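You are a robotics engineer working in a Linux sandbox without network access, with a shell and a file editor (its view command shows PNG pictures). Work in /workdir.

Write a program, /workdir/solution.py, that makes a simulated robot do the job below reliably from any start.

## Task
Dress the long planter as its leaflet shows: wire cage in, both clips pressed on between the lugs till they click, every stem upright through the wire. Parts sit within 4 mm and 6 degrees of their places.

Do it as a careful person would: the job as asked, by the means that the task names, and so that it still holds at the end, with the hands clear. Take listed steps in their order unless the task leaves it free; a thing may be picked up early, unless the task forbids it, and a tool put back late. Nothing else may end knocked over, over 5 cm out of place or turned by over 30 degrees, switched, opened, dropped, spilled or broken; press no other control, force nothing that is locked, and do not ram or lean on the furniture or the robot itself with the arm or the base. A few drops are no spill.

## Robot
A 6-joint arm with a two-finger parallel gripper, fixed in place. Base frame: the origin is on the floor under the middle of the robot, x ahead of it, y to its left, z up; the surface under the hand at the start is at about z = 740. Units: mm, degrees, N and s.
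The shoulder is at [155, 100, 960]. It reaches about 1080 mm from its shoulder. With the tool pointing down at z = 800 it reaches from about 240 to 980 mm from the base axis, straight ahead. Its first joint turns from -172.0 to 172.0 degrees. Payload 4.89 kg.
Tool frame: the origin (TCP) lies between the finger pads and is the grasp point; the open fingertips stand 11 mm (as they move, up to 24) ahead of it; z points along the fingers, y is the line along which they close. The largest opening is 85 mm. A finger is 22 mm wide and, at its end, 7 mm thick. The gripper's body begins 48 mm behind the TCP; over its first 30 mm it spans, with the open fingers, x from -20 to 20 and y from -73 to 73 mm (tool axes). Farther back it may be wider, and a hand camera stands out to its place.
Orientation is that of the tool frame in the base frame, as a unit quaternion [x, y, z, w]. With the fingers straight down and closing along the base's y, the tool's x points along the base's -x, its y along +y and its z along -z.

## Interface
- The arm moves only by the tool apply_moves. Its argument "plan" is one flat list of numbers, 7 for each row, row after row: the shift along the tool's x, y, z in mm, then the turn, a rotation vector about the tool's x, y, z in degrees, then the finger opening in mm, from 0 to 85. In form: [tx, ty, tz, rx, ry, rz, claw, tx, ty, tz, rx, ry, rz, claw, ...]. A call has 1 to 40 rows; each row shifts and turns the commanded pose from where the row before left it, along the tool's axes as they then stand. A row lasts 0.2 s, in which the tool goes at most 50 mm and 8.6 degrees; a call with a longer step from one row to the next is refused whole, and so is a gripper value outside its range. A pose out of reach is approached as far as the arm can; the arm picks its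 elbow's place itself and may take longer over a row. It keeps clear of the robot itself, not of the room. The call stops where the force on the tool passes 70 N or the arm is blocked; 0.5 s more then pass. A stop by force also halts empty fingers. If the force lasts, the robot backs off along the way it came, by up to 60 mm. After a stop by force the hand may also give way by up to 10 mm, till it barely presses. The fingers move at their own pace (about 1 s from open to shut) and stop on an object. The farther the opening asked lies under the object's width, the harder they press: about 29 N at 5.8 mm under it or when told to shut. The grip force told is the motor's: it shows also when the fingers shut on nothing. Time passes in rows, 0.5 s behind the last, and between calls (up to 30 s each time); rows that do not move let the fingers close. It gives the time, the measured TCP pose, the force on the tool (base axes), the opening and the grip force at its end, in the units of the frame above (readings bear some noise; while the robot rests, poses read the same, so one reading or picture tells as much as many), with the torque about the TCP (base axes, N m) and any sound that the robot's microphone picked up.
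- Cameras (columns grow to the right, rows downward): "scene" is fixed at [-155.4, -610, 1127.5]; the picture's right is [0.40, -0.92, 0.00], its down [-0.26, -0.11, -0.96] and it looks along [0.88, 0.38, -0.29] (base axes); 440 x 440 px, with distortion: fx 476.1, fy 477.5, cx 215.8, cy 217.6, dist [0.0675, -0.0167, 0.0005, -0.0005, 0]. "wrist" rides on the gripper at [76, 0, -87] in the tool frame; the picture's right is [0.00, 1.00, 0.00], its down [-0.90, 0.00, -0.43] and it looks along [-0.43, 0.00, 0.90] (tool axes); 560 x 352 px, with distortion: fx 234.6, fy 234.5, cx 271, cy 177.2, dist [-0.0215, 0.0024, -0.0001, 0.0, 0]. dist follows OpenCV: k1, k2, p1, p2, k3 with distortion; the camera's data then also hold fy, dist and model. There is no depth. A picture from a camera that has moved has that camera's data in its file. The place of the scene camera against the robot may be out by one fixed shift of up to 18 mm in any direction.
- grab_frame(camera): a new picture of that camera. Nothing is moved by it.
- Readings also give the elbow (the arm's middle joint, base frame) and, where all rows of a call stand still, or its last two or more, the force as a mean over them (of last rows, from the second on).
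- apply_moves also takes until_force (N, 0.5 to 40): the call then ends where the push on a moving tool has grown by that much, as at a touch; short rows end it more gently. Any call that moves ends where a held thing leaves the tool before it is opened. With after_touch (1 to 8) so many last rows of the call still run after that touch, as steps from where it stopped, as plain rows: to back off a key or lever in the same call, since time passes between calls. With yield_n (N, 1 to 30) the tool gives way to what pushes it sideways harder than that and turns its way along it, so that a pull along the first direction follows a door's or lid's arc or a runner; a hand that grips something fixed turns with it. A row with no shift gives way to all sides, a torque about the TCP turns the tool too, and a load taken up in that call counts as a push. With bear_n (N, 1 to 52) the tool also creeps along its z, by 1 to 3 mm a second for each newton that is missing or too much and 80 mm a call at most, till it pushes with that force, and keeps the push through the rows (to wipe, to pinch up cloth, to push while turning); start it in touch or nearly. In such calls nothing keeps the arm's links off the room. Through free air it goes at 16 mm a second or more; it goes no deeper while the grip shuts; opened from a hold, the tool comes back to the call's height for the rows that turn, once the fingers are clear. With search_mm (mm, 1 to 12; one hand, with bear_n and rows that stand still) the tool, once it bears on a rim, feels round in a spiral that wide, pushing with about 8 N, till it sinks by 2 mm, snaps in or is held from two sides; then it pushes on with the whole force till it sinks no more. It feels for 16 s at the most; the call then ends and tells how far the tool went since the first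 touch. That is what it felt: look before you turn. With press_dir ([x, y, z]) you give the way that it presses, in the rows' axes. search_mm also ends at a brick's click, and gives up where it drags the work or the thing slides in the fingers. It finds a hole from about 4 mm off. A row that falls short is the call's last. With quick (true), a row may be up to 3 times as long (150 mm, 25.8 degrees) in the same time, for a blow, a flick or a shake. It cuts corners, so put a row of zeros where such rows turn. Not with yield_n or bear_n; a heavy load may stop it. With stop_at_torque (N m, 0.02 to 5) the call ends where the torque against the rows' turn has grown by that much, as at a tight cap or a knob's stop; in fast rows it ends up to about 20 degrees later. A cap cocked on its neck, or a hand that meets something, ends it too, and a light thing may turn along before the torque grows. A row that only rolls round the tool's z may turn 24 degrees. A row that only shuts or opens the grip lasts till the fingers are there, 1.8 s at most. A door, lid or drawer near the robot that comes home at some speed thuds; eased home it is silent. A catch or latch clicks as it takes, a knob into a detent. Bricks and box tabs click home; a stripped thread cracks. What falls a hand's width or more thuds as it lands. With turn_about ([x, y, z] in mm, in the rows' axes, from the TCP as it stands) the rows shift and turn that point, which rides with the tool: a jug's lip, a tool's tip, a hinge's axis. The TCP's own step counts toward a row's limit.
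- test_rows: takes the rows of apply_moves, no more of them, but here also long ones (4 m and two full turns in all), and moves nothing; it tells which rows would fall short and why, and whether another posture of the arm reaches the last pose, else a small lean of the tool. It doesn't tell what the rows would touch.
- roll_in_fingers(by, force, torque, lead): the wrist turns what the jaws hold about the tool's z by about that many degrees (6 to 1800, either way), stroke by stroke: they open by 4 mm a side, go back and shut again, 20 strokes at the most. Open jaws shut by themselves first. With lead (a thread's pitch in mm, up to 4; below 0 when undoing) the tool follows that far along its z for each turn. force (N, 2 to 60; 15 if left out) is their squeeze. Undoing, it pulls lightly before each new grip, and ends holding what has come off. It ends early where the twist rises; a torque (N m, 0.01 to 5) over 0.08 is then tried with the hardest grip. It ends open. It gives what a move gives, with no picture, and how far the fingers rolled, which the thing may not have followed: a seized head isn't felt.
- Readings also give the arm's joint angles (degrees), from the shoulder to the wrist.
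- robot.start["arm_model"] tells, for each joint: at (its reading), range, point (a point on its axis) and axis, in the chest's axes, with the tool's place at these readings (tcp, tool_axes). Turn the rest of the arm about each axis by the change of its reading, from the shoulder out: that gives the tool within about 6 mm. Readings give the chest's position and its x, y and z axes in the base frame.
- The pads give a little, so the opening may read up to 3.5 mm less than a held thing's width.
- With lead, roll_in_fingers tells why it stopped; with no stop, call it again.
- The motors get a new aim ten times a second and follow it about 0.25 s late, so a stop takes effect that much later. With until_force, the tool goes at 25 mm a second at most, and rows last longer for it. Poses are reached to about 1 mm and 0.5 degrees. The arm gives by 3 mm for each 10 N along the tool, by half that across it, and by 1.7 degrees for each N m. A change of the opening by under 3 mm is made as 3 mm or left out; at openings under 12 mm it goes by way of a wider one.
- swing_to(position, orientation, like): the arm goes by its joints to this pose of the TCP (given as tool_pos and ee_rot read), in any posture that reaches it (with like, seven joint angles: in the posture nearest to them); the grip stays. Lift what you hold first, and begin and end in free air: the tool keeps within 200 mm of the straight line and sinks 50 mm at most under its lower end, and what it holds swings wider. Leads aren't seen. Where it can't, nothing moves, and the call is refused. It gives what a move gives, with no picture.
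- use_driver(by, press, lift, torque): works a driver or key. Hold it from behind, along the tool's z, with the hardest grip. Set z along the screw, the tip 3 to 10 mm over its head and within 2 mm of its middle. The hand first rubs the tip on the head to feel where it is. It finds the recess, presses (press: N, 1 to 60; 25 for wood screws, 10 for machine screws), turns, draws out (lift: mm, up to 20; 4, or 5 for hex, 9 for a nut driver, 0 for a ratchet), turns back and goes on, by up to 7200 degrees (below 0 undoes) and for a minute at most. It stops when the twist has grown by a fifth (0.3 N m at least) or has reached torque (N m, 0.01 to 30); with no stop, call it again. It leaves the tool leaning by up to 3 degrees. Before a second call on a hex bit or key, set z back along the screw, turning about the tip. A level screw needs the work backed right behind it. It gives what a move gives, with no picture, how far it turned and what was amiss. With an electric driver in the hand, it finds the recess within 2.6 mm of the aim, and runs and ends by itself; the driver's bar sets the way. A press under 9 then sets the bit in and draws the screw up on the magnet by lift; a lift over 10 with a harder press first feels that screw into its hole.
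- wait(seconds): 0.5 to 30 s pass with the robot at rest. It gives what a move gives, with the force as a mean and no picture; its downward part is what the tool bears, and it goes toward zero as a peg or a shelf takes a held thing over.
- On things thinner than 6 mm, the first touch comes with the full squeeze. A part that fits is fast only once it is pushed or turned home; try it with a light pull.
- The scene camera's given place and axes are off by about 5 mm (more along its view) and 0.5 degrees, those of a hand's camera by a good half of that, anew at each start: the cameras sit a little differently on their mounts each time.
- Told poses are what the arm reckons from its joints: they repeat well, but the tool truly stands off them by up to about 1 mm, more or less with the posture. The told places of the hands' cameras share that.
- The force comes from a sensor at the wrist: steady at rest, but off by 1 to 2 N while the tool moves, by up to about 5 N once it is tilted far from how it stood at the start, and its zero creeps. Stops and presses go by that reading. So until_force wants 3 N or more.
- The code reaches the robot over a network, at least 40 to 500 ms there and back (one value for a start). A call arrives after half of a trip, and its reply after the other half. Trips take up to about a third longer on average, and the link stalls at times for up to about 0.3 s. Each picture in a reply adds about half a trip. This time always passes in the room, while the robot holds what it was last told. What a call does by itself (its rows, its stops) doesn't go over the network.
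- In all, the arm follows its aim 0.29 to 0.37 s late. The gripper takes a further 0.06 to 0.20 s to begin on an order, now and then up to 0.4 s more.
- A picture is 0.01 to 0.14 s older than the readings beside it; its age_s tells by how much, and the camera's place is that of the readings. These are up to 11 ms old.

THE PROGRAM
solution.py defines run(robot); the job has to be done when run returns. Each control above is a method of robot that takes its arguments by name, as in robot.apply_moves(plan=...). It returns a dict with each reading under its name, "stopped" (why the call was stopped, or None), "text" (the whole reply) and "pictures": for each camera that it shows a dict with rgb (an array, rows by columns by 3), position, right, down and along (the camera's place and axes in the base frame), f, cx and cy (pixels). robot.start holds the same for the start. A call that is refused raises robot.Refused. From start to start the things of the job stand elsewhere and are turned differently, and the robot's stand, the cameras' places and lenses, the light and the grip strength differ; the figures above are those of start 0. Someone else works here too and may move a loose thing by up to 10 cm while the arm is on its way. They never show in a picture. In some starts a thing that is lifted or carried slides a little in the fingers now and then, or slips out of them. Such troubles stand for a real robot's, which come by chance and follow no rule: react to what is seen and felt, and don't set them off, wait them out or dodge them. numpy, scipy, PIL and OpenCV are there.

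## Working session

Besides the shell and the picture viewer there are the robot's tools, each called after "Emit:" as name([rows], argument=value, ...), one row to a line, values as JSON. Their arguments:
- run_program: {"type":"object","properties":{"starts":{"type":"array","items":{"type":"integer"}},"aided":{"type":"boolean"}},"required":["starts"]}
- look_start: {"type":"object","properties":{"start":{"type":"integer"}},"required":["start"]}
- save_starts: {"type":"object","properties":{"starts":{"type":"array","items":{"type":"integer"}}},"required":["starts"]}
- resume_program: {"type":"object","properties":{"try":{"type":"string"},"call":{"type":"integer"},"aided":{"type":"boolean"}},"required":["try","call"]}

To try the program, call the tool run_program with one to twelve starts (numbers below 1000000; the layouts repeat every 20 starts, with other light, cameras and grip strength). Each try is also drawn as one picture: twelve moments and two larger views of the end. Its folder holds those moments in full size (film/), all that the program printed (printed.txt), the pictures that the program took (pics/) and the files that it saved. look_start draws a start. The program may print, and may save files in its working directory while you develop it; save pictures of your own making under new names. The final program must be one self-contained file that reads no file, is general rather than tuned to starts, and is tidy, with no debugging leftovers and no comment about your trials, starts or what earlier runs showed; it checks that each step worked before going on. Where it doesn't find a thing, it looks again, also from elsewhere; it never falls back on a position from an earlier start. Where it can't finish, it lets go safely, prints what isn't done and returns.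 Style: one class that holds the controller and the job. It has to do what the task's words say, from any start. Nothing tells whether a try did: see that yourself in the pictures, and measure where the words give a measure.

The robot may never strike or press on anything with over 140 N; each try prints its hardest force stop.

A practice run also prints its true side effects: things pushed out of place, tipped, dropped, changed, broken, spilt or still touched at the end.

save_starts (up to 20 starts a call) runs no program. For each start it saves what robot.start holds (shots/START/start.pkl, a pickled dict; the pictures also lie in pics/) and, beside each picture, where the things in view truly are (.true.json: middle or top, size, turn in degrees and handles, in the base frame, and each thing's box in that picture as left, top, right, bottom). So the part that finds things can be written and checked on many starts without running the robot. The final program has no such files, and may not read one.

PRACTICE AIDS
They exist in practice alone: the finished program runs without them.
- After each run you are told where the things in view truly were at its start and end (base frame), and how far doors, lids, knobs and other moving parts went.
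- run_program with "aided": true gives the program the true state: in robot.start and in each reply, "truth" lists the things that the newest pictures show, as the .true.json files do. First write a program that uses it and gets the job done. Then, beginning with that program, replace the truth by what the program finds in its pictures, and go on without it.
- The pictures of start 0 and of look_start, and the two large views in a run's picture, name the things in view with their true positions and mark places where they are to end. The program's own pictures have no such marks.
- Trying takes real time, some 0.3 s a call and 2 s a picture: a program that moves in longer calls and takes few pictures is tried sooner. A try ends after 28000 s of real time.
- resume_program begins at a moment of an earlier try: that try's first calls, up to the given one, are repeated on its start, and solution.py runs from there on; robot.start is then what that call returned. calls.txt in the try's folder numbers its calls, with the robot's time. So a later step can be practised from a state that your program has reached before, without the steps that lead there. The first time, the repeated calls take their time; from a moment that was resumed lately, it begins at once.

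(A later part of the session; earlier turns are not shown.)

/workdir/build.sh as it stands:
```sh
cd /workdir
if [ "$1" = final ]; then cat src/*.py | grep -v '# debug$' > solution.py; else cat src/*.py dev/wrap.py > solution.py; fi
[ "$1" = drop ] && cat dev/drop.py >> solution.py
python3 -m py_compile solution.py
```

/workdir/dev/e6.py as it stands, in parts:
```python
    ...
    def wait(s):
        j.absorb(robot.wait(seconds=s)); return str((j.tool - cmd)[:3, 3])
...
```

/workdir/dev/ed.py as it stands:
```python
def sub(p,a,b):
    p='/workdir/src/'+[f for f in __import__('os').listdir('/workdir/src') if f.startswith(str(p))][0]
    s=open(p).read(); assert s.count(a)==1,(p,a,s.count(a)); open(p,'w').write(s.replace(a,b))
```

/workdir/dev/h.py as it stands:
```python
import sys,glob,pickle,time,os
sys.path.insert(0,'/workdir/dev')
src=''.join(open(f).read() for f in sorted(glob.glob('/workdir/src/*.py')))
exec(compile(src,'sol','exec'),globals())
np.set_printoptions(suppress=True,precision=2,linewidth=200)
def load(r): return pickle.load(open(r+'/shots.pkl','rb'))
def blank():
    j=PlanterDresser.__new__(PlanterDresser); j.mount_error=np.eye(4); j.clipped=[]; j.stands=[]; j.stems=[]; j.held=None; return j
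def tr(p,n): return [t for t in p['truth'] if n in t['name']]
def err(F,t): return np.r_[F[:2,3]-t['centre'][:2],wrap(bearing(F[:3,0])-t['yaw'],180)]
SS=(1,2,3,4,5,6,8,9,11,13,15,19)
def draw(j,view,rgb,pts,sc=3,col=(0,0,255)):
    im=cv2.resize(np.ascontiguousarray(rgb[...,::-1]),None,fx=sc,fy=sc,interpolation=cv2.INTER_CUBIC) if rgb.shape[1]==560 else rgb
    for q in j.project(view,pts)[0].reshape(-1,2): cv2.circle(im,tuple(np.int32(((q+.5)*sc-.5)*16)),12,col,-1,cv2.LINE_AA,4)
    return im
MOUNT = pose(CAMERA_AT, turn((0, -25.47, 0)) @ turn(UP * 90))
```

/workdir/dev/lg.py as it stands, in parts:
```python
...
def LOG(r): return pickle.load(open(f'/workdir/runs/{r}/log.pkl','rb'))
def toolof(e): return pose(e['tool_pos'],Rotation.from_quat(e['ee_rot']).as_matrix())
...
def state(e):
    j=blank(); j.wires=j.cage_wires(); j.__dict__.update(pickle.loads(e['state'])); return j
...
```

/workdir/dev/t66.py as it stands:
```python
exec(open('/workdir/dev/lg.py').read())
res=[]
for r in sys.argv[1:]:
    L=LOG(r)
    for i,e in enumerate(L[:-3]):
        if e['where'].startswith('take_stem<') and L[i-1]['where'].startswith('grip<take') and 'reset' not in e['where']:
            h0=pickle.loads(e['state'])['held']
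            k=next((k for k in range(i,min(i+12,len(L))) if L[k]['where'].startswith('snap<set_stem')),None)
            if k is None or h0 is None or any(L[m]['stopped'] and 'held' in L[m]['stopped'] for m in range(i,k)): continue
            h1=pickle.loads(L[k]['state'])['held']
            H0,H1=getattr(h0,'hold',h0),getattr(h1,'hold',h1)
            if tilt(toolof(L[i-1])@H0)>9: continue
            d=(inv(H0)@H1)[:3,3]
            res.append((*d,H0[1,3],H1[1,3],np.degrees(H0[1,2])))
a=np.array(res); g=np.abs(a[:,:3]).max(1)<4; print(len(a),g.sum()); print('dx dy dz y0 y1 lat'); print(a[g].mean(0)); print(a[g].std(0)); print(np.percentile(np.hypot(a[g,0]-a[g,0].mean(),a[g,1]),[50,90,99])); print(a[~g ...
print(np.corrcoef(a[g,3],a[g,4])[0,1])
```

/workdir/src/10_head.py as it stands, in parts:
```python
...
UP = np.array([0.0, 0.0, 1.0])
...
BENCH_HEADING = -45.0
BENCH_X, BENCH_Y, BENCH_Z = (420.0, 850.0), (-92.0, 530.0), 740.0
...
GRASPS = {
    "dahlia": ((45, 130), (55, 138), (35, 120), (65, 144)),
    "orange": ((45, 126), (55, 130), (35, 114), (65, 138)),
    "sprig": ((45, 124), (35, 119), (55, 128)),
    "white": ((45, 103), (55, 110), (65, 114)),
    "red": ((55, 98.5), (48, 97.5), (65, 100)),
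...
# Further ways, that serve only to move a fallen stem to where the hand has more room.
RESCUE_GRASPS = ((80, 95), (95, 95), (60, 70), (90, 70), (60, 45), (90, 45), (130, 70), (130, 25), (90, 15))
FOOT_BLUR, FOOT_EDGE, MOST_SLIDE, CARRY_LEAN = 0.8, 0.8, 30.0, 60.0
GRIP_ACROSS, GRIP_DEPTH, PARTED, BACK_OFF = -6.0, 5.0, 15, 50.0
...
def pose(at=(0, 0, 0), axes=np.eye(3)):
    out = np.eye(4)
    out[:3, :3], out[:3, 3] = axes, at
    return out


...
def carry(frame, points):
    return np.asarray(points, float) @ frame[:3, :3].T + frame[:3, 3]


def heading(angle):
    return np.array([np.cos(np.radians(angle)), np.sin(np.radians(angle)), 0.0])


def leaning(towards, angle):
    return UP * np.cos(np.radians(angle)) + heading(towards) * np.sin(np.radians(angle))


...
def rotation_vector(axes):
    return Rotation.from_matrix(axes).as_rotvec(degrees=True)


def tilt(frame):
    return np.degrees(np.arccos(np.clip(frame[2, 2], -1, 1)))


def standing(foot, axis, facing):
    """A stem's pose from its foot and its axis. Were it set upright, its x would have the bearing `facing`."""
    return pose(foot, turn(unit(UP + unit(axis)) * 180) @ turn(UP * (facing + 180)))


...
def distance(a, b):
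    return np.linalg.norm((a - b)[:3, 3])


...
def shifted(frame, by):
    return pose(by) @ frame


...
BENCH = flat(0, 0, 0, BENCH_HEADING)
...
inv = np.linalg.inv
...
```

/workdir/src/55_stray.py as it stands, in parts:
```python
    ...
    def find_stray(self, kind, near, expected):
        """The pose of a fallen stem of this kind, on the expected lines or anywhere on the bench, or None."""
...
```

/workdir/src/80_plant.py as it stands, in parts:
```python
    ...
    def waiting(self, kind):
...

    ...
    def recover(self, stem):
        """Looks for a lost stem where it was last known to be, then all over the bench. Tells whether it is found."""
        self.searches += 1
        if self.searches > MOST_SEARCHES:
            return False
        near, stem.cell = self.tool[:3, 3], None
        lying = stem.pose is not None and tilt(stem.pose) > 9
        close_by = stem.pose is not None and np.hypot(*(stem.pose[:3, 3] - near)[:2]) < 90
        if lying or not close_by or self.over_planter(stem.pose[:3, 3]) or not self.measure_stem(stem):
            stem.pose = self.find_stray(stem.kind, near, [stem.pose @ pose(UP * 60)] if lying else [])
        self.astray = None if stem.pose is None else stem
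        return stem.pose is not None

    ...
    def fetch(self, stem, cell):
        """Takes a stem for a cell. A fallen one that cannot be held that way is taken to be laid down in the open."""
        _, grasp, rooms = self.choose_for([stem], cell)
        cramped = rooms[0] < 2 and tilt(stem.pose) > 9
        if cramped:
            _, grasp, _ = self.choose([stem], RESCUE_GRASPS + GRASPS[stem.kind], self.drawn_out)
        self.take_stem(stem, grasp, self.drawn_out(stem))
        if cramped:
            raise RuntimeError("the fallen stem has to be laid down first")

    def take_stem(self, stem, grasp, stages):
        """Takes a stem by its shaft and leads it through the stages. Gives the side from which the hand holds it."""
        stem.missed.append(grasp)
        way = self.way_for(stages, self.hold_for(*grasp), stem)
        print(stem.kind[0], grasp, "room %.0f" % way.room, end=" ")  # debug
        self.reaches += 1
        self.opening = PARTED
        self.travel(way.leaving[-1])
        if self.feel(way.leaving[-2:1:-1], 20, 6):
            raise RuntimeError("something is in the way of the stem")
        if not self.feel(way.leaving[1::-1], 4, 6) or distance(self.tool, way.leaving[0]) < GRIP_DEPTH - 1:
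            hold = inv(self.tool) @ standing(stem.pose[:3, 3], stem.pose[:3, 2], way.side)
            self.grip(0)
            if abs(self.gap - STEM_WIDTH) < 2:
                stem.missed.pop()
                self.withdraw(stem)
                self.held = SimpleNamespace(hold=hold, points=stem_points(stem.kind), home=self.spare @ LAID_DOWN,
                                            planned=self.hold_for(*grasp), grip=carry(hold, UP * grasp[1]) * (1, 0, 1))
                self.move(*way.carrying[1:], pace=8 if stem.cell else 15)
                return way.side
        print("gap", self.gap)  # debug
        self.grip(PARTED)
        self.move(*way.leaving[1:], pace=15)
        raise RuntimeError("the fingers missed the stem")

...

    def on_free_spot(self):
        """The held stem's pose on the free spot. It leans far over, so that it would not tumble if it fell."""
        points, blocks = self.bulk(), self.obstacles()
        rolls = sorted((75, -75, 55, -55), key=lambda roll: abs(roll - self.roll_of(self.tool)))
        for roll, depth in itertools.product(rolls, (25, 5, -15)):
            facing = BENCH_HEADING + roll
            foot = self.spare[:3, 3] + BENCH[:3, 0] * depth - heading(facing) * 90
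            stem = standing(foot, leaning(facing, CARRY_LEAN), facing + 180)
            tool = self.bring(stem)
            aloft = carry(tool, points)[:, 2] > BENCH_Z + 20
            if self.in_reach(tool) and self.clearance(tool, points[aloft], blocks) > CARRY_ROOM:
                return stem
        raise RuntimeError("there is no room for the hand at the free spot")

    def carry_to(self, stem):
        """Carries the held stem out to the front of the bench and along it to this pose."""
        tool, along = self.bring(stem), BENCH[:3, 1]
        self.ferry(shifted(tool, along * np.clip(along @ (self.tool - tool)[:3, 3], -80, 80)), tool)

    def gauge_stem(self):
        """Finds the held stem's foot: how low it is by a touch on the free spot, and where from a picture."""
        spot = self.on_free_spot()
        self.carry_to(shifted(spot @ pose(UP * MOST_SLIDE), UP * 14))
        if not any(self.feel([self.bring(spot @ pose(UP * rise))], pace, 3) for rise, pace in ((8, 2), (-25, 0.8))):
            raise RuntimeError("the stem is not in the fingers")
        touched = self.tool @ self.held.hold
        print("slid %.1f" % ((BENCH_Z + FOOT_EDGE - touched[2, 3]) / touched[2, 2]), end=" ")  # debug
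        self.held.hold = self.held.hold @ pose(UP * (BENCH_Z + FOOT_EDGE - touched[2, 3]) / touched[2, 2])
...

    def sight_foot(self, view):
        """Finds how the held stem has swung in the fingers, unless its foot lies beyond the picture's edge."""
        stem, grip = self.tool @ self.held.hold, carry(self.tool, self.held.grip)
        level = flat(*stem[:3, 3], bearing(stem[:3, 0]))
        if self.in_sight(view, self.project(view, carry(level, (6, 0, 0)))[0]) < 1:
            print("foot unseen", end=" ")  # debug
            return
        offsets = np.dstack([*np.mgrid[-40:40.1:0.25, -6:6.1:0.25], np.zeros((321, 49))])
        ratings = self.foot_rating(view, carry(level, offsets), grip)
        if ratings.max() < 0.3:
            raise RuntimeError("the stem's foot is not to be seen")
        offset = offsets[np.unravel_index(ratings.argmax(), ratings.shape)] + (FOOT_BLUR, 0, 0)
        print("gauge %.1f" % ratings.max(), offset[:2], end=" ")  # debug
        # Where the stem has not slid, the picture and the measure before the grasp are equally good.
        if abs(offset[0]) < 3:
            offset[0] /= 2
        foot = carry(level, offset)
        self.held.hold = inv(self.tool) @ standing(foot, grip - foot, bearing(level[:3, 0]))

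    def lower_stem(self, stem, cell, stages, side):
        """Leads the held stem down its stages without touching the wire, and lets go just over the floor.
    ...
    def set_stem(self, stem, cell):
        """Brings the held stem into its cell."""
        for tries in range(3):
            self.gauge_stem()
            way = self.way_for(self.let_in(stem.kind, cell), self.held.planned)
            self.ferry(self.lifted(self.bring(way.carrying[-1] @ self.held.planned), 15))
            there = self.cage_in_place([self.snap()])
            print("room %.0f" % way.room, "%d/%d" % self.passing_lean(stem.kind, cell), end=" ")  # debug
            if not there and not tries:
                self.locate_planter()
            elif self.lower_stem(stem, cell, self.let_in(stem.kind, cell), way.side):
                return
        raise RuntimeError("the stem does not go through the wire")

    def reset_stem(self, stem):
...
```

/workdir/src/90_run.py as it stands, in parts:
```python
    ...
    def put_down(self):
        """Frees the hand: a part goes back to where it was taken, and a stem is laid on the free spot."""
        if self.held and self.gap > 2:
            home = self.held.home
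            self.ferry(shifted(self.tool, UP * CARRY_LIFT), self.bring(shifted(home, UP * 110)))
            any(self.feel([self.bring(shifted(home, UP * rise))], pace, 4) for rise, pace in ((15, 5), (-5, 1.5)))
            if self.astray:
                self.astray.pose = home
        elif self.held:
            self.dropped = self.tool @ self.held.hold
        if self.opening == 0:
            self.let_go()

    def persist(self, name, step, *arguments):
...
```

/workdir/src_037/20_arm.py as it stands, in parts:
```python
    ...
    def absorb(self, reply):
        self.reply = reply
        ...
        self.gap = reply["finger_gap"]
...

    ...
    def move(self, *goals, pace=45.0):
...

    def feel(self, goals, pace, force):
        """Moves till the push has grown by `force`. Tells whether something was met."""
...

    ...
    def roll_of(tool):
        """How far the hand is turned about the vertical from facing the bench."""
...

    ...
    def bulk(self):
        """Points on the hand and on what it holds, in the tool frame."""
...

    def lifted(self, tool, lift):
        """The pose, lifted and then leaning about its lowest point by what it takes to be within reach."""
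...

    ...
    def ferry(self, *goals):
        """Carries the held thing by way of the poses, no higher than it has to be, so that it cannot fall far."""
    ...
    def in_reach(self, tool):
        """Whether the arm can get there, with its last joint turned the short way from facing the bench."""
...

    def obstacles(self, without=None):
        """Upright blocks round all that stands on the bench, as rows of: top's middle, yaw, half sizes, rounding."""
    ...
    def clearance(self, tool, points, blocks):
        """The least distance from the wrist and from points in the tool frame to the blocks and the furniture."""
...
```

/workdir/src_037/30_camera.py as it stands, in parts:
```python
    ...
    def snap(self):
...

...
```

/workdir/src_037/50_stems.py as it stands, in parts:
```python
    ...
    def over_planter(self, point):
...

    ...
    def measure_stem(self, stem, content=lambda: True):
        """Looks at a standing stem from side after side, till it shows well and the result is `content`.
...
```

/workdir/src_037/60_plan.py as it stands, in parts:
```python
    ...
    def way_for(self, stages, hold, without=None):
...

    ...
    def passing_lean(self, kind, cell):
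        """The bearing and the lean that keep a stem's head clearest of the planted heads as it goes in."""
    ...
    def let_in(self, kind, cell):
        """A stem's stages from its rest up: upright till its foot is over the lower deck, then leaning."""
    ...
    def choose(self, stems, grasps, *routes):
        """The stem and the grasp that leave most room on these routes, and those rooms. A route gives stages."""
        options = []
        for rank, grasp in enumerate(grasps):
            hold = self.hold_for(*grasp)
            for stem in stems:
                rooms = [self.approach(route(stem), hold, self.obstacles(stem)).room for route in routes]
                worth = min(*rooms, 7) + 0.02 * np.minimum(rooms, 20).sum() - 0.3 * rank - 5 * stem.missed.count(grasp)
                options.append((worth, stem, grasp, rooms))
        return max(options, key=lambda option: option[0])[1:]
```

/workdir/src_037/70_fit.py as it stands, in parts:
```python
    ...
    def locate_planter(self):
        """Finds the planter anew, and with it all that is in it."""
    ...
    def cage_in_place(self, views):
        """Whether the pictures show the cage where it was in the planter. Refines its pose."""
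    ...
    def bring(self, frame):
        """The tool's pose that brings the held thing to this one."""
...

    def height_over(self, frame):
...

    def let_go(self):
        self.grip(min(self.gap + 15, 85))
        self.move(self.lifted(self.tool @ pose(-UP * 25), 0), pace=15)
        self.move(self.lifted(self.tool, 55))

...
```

```bash
cd /workdir && sed -i "s/e\['where'\].startswith('take_stem<')/'move<take_stem<' in e['where']/" dev/t66.py; python3 dev/t66.py $(cd runs; for r in 024_* 025_*; do [ -f $r/log.pkl ] && echo $r; done) 2>&1 | tail -20;  python3 dev/t66.py $(cd runs; ls -d 037_*) 2>&1 | tail -8
```

```text
209 201
dx dy dz y0 y1 lat
[ 0.38 -0.27  0.48  0.03  0.3  -0.01]
[0.58 0.83 0.44 0.48 0.7  0.14]
[0.8  1.58 2.65]
[[  2.95  -0.7  -18.99   0.2    0.92  -0.08]
 [ 13.5   -0.5    0.17  -0.08   0.4   -0.  ]
 [ 14.    -0.5    0.47  -0.07   0.45   0.15]
 [  8.75  -2.25   0.11  -0.66   1.6    0.22]
 [  0.85   0.52  -8.39   0.44  -0.07  -0.09]
 [  1.17   0.99 -11.68   0.93  -0.07  -0.01]
 [  0.85   0.8  -12.85  -0.43  -1.22  -0.05]
 [  0.9   -0.75  -6.29   0.27   1.03  -0.08]]
0.04046423686357816
30 28
dx dy dz y0 y1 lat
[ 1.25 -0.21  0.89  0.04  0.25 -0.03]
[0.98 0.89 0.68 0.55 0.94 0.16]
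[1.04 2.15 2.64]
[[  6.42  -0.51  -1.23  -0.96  -0.47   0.22]
 [ -4.75   0.   -17.8    0.06   0.08  -0.15]]
0.3709070693209023
```

```bash
cd /workdir && python3 - <<'E'
exec(open('/workdir/dev/ed.py').read())
s=open('/workdir/src/80_plant.py').read()
a=s.index('    def on_free_spot'); b=s.index('    def sight_foot')
s=s[:a]+'''    def on_free_spot(self):
        """The held stem's pose on the free spot. It leans along the bench, not towards its edge."""
        points, blocks = self.bulk(), self.obstacles()
        rolls = sorted((75, -75, 45, -45), key=lambda roll: abs(roll - self.roll_of(self.tool)))
        for roll, depth in itertools.product(rolls, (35, 15, -5, -25)):
            facing = BENCH_HEADING + roll
            foot = self.spare[:3, 3] + BENCH[:3, 0] * depth - heading(facing) * 50
            stem = standing(foot, leaning(facing, GAUGE_LEAN), facing + 180)
            tool = self.bring(stem)
            aloft = carry(tool, points)[:, 2] > BENCH_Z + 20
            if self.in_reach(tool) and self.clearance(tool, points[aloft], blocks) > 18:
                return stem
        raise RuntimeError("there is no room for the hand at the free spot")

    def gauge_stem(self):
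        """Finds the held stem's foot: how low it is by a touch on the free spot, and where from a picture."""
        spot = self.on_free_spot()
        self.ferry(self.bring(spot @ pose(UP * (MOST_SLIDE + 8))))
        if not any(self.feel([self.bring(spot @ pose(UP * rise))], pace, 3) for rise, pace in ((4, 1.2), (-25, 0.6))):
            raise RuntimeError("the stem is not in the fingers")
        touched = self.tool @ self.held.hold
        print("slid %.1f" % ((BENCH_Z - touched[2, 3]) / touched[2, 2]), end=" ")  # debug
        self.held.hold = self.held.hold @ pose(UP * (BENCH_Z - touched[2, 3]) / touched[2, 2])
        self.move(shifted(self.tool, UP * 10), pace=5)
        self.sight_foot(self.snap())

'''+s[b:]
open('/workdir/src/80_plant.py','w').write(s)
sub(10,"FOOT_BLUR, FOOT_EDGE, MOST_SLIDE, CARRY_LEAN = 0.8, 0.8, 30.0, 60.0","FOOT_BLUR, MOST_SLIDE, GAUGE_LEAN = 0.8, 30.0, 18.0")
sub(80,'''            hold = inv(self.tool) @ standing(stem.pose[:3, 3], stem.pose[:3, 2], way.side)
''','''            hold = inv(self.tool) @ standing(stem.pose[:3, 3], stem.pose[:3, 2], way.side)
            hold[1, 3] = 0.0
''')
sub(80,'''        """Brings the held stem into its cell."""
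        for tries in range(3):
            self.gauge_stem()
            way = self.way_for(self.let_in(stem.kind, cell), self.held.planned)
            self.ferry(self.lifted(self.bring(way.carrying[-1] @ self.held.planned), 15))
            there = self.cage_in_place([self.snap()])
            print("room %.0f" % way.room, "%d/%d" % self.passing_lean(stem.kind, cell), end=" ")  # debug
            if not there and not tries:
                self.locate_planter()
            elif self.lower_stem(stem, cell, self.let_in(stem.kind, cell), way.side):
                return
        raise RuntimeError("the stem does not go through the wire")
''','''        """Brings the held stem into its cell. It is gauged first if it had fallen, or if it did not go in."""
        doubtful = tilt(stem.pose) > 9
        for tries in range(4):
            if doubtful:
                self.gauge_stem()
            way = self.way_for(self.let_in(stem.kind, cell), self.held.planned)
            self.ferry(self.lifted(self.bring(way.carrying[-1] @ self.held.planned), 15))
            there = self.cage_in_place([self.snap()])
            print("room %.0f" % way.room, "%d/%d" % self.passing_lean(stem.kind, cell), end=" ")  # debug
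            doubtful = there or tries > 0
            if not doubtful:
                self.locate_planter()
            elif self.lower_stem(stem, cell, self.let_in(stem.kind, cell), way.side):
                return
        raise RuntimeError("the stem does not go through the wire")
''')
E
sed -n 1,43p src/70_fit.py; grep -n "def find" -A32 src/40_parts.py; grep -n "def look" -A12 src/30_camera.py; grep -n "def viewpoint" -A12 src/30_camera.py
```

```text
    # ------------------------------------------------------------------ the cage and the clips

    def sightings(self, name):
        """Likely places of a part on the bench, from one overview after another."""
        part = OUTLINES[name]
        for overview in self.overviews():
            for score, frame in self.search_outline(overview, part):
                if score > part.rough and (name != "clip" or not self.over_planter(frame[:3, 3])):
                    yield facing_away(frame)

    def find(self, name, match, expected=None):
        """Looks for a part where it is expected, then all over the bench. Gives its pose and a view from close by."""
        for frame in itertools.chain([] if expected is None else [expected], self.sightings(name)):
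            view = self.look(carry(frame, UP * OUTLINES[name].top), BENCH_HEADING, 0)
            fitted, score = self.fit_flat(match, [view], frame, 8, 3)
            print("find", name, "%.2f %.1f" % (score, distance(fitted, frame)))  # debug
            if score > OUTLINES[name].sure:
                return fitted, view
        raise RuntimeError(f"the {name} is not to be found")

    def learn_camera(self):
        """Calibrates the camera on the cage."""
        for cage in self.sightings("cage"):
            views = [self.look(carry(cage, UP * CAGE_DECKS[1]), BENCH_HEADING + roll, slant, 250)
                     for roll, slant in ((0, 0), (0, -20), (-90, 10), (0, 40), (90, 10))]
            cage = self.calibrate(views, cage)
            if min(self.cage_match([view], cage, 0.7) for view in views) > OUTLINES["cage"].sure:
                self.spare = cage
                return
            self.mount_error = np.eye(4)
        raise RuntimeError("the cage is not to be found")

    def locate_planter(self):
        """Finds the planter anew, and with it all that is in it."""
        before = self.planter
        self.planter, view = self.find("planter", self.planter_match, before)
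        if self.cage is not None:
            moved = self.planter @ inv(before)
            self.cage = self.fit_flat(self.cage_match, [view], moved @ self.cage, 4, 1.5)[0]
            for stem in self.stems:
                stem.pose = moved @ stem.pose if stem.cell else stem.pose

107:    def look(self, target, yaw, slant, distance=200.0):
108-        self.travel(self.lifted(self.viewpoint(target, yaw, slant, distance), 0))
109-        return self.snap()
110-
111-    def overviews(self):
112-        """Pictures of the whole bench, each from elsewhere."""
113-        middle = carry(BENCH, (np.mean(BENCH_X) - 20, np.mean(BENCH_Y), BENCH_Z))
114-        for yaw, slant in ((0, 12), (0, 25), (35, 12), (-35, 12)):
115-            yield self.look(middle, BENCH_HEADING + yaw, slant, 560)
116-
100:    def viewpoint(self, target, yaw, slant, distance=200.0):
101-        """A tool pose from which the camera, facing `yaw`, sees the target `slant` off the vertical."""
102-        ray = heading(yaw) * np.sin(np.radians(slant)) - UP * np.cos(np.radians(slant))
103-        tool = pointing_down((0, 0, 0), yaw, slant - 14)
104-        tool = shifted(tool, target - ray * distance - carry(tool, CAMERA_AT))
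105-        return shifted(tool, ray / ray[2] * (self.raised(tool) - tool)[2, 3])
106-
107-    def look(self, target, yaw, slant, distance=200.0):
108-        self.travel(self.lifted(self.viewpoint(target, yaw, slant, distance), 0))
109-        return self.snap()
110-
111-    def overviews(self):
112-        """Pictures of the whole bench, each from elsewhere."""
```

```bash
cd /workdir && python3 - <<'E'
exec(open('/workdir/dev/ed.py').read())
sub(80,'''            doubtful = there or tries > 0
            if not doubtful:
                self.locate_planter()
            elif self.lower_stem(stem, cell, self.let_in(stem.kind, cell), way.side):
                return
''','''            if not there and not tries:
                self.locate_planter()
            elif self.lower_stem(stem, cell, self.let_in(stem.kind, cell), way.side):
                return
            else:
                doubtful = True
''')
sub(80,'''        near, stem.cell = self.tool[:3, 3], None
        lying = stem.pose is not None and tilt(stem.pose) > 9
        close_by = stem.pose is not None and np.hypot(*(stem.pose[:3, 3] - near)[:2]) < 90
        if lying or not close_by or self.over_planter(stem.pose[:3, 3]) or not self.measure_stem(stem):
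            stem.pose = self.find_stray(stem.kind, near, [stem.pose @ pose(UP * 60)] if lying else [])
''','''        near, last, stem.cell = self.tool[:3, 3], stem.pose, None
        if last is not None and (tilt(last) > 9 or self.over_planter(last[:3, 3])):
            stem.pose = self.find_stray(stem.kind, near, [last @ pose(UP * 70)])
        elif last is None or np.hypot(*(last[:3, 3] - near)[:2]) > 90 or not self.measure_stem(stem):
            stem.pose = self.find_stray(stem.kind, near, [])
''')
sub(90,'''            self.dropped = self.tool @ self.held.hold
''','''            self.dropped = self.tool @ self.held.hold
            if self.astray and self.over_planter(self.dropped[:3, 3]):
                self.astray.pose = self.dropped @ pose(-UP * self.height_over(self.cage))
''')
sub(70,"self.move(self.lifted(self.tool @ pose(-UP * 25), 0), pace=15)","self.move(self.lifted(self.tool @ pose(-UP * BACK_OFF), 0), pace=15)")
sub(80,"self.choose([stem], RESCUE_GRASPS + GRASPS[stem.kind], self.drawn_out)","self.choose([stem], GRASPS[stem.kind] + RESCUE_GRASPS, self.drawn_out)")
sub(60,"- 0.3 * rank - 5 * stem.missed.count(grasp)","- 0.3 * rank - 5 * stem.missed.count(grasp)")
sub(10,"RESCUE_GRASPS = ((80, 95), (95, 95), (60, 70), (90, 70), (60, 45), (90, 45), (130, 70), (130, 25), (90, 15))","RESCUE_GRASPS = ((80, 95), (95, 95), (60, 70), (90, 70), (130, 70), (60, 45), (90, 45), (130, 35), (90, 25))")
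E
cat > dev/drop.py <<'E'

MOST_SEARCHES = 99
class PlanterDresser(PlanterDresser):
    calm = 0
    def attempt(self, goals, pace, **options):
        if not hasattr(self, 'rng'): self.rng = np.random.default_rng(int(self.robot.start['pictures']['wrist']['rgb'].sum()))
        names = sys._getframe(2).f_code.co_name, sys._getframe(3).f_code.co_name
        p = {('ferry', 'set_stem'): 0.55, ('lower_stem', 'set_stem'): 0.15 * (pace > 2)}.get(names, 0) if self.held and options.get('until_force', 4) == 4 else 0
        if p and self.calm is not self.astray and self.rng.random() < p:
            self.calm = self.astray
            robot, job = self.robot, self
            class Proxy:
                def apply_moves(s, plan, **o):
                    rows = np.reshape(plan, (-1, 7)); n = len(rows); k = min(int(job.rng.uniform(1, n)), n - 1)
                    rows = rows[:k + 3].copy(); rows[k:, 6] = 13
                    job.absorb(robot.apply_moves(plan=rows.ravel().tolist()))
                    print('\nDROP %s %s at %d/%d' % (job.astray.kind, names[0], k, n), carry(inv(BENCH), (job.tool @ job.held.hold)[:3, 3]).round(), end=' ')
                    return dict(robot.wait(seconds=1.0), stopped='forced drop held')
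            self.robot = Proxy()
            try: super().attempt(goals, pace, **options)
            finally: self.robot = robot
            self.opening, self.gap = 0, 0
            return 'forced drop held'
        return super().attempt(goals, pace, **options)
    def next_stem(self, kind, cell):
        lost, self.astray = self.astray, None
        if lost and lost.kind == kind:
            if len(lost.missed) < 4 and self.recover(lost): return lost
            print('GIVE UP'); return None
        if self.waiting(kind): return super().next_stem(kind, cell)
E
cat > dev/t67.py <<'E'
exec(open('/workdir/dev/lg.py').read())
rows=[]
for r in sys.argv[1:]:
    L=LOG(r)
    for i,e in enumerate(L[:-3]):
        if 'move<take_stem<' in e['where'] and L[i-1]['where'].startswith('grip<take') and 'reset' not in e['where']:
            k=next((k for k in range(i,min(i+14,len(L))) if L[k]['where'].startswith('snap<set_stem')),None)
            if k is None: continue
            j=state(e); j.gap=5; j.tool=toolof(e); got=[]
            if not hasattr(j.held,'points') or tilt(j.tool@j.held.hold)>9: continue
            j.move=lambda *g,pace=0: got.extend(g)
            t0=time.time(); j.ferry(toolof(L[k-1])); dt=time.time()-t0
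            B=[inv(BENCH)@g@j.held.hold for g in got]; pts,bl=j.bulk(),j.obstacles()
            room=min(j.clearance(g,pts,bl) for g in got[1:-1]); out=sum(not j.in_reach(g) for g in got)
            n=sum(int(max(distance(a,b)/25,np.linalg.norm(rotation_vector(a[:3,:3].T@b[:3,:3]))/8))+1 for a,b in zip(got,got[1:]))
            rows.append((n,room,out,max(b[2,3] for b in B)-740,max(tilt(b) for b in B),j.roll_of(got[0]),j.roll_of(got[-1]),dt))
            if len(sys.argv)<3 or out or room<8: print(r,e['n'],B[0][:3,3].round(),np.round(rows[-1]).astype(int), 'z',[int(b[2,3]-740) for b in B[::2]])
R=np.array(rows); print(len(R)); print('mean',R.mean(0)); print('min',R.min(0)); print('max',R.max(0))
E
ls runs/02[45]_*/log.pkl | wc -l; python3 dev/t67.py 025_start48 | cut -c1-170;  python3 dev/t67.py $(cd runs; for r in 025_* 037_*; do [ -f $r/log.pkl ] && echo $r; done) | cut -c1-170 | tail -20
```

```text
24
025_start48 233 [619. 482. 836.] [ 34  17   0 253   4 -13 123   0] z [96, 193, 206, 196, 149, 151, 152, 238, 251, 253, 109]
025_start48 257 [647. -54. 835.] [ 31  16   0 253   5 -19 -63   0] z [95, 193, 194, 136, 138, 224, 250, 252, 109]
025_start48 399 [683. 478. 836.] [ 33  15   0 245   3 -19  21   0] z [95, 194, 197, 139, 142, 229, 243, 234, 213]
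025_start48 422 [713. -58. 834.] [ 30  15   0 260   3 -51  19   0] z [94, 192, 194, 220, 258, 249, 251, 217, 110]
025_start48 446 [698. 412. 835.] [  34   14    0  133    3  119 -119    0] z [95, 96, 108, 121, 122, 123, 112, 101, 102, 127, 128, 129, 130, 131, 131, 132, 121]
025_start48 548 [738.   2. 836.] [  31   15    0  251    8 -109   52    0] z [95, 96, 110, 123, 112, 126, 127, 236, 250, 251, 228, 242]
025_start48 576 [680.   4. 834.] [  23   18    0  255    5 -139 -113    0] z [94, 121, 244, 247, 250, 253, 110]
025_start48 687 [525. 430. 835.] [ 29  15   0 253   3   1 103   0] z [95, 97, 122, 136, 234, 236, 250, 252, 194]
8
mean [ 30.62  15.63   0.   237.89   4.16 -28.76   2.88   0.18]
min [  23.     14.18    0.    132.9     2.56 -139.19 -119.03    0.14]
max [ 34.    17.84   0.   259.97   8.12 118.87 123.34   0.23]
98
mean [ 25.26  16.81   0.   217.19   4.71 -32.05   4.59   0.16]
min [   7.     14.02    0.    132.9     2.28 -143.33 -126.87    0.03]
max [ 41.    26.91   0.   259.97  27.24 119.09 131.44   0.42]
```

```bash
cd /workdir && sed -i 's/^CAP = .*/CAP = 470/' dev/wrap.py && sh build.sh drop && grep -n "FOOT_EDGE\|CARRY_LEAN\|carry_to" solution.py
```

```text
(no output)
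```

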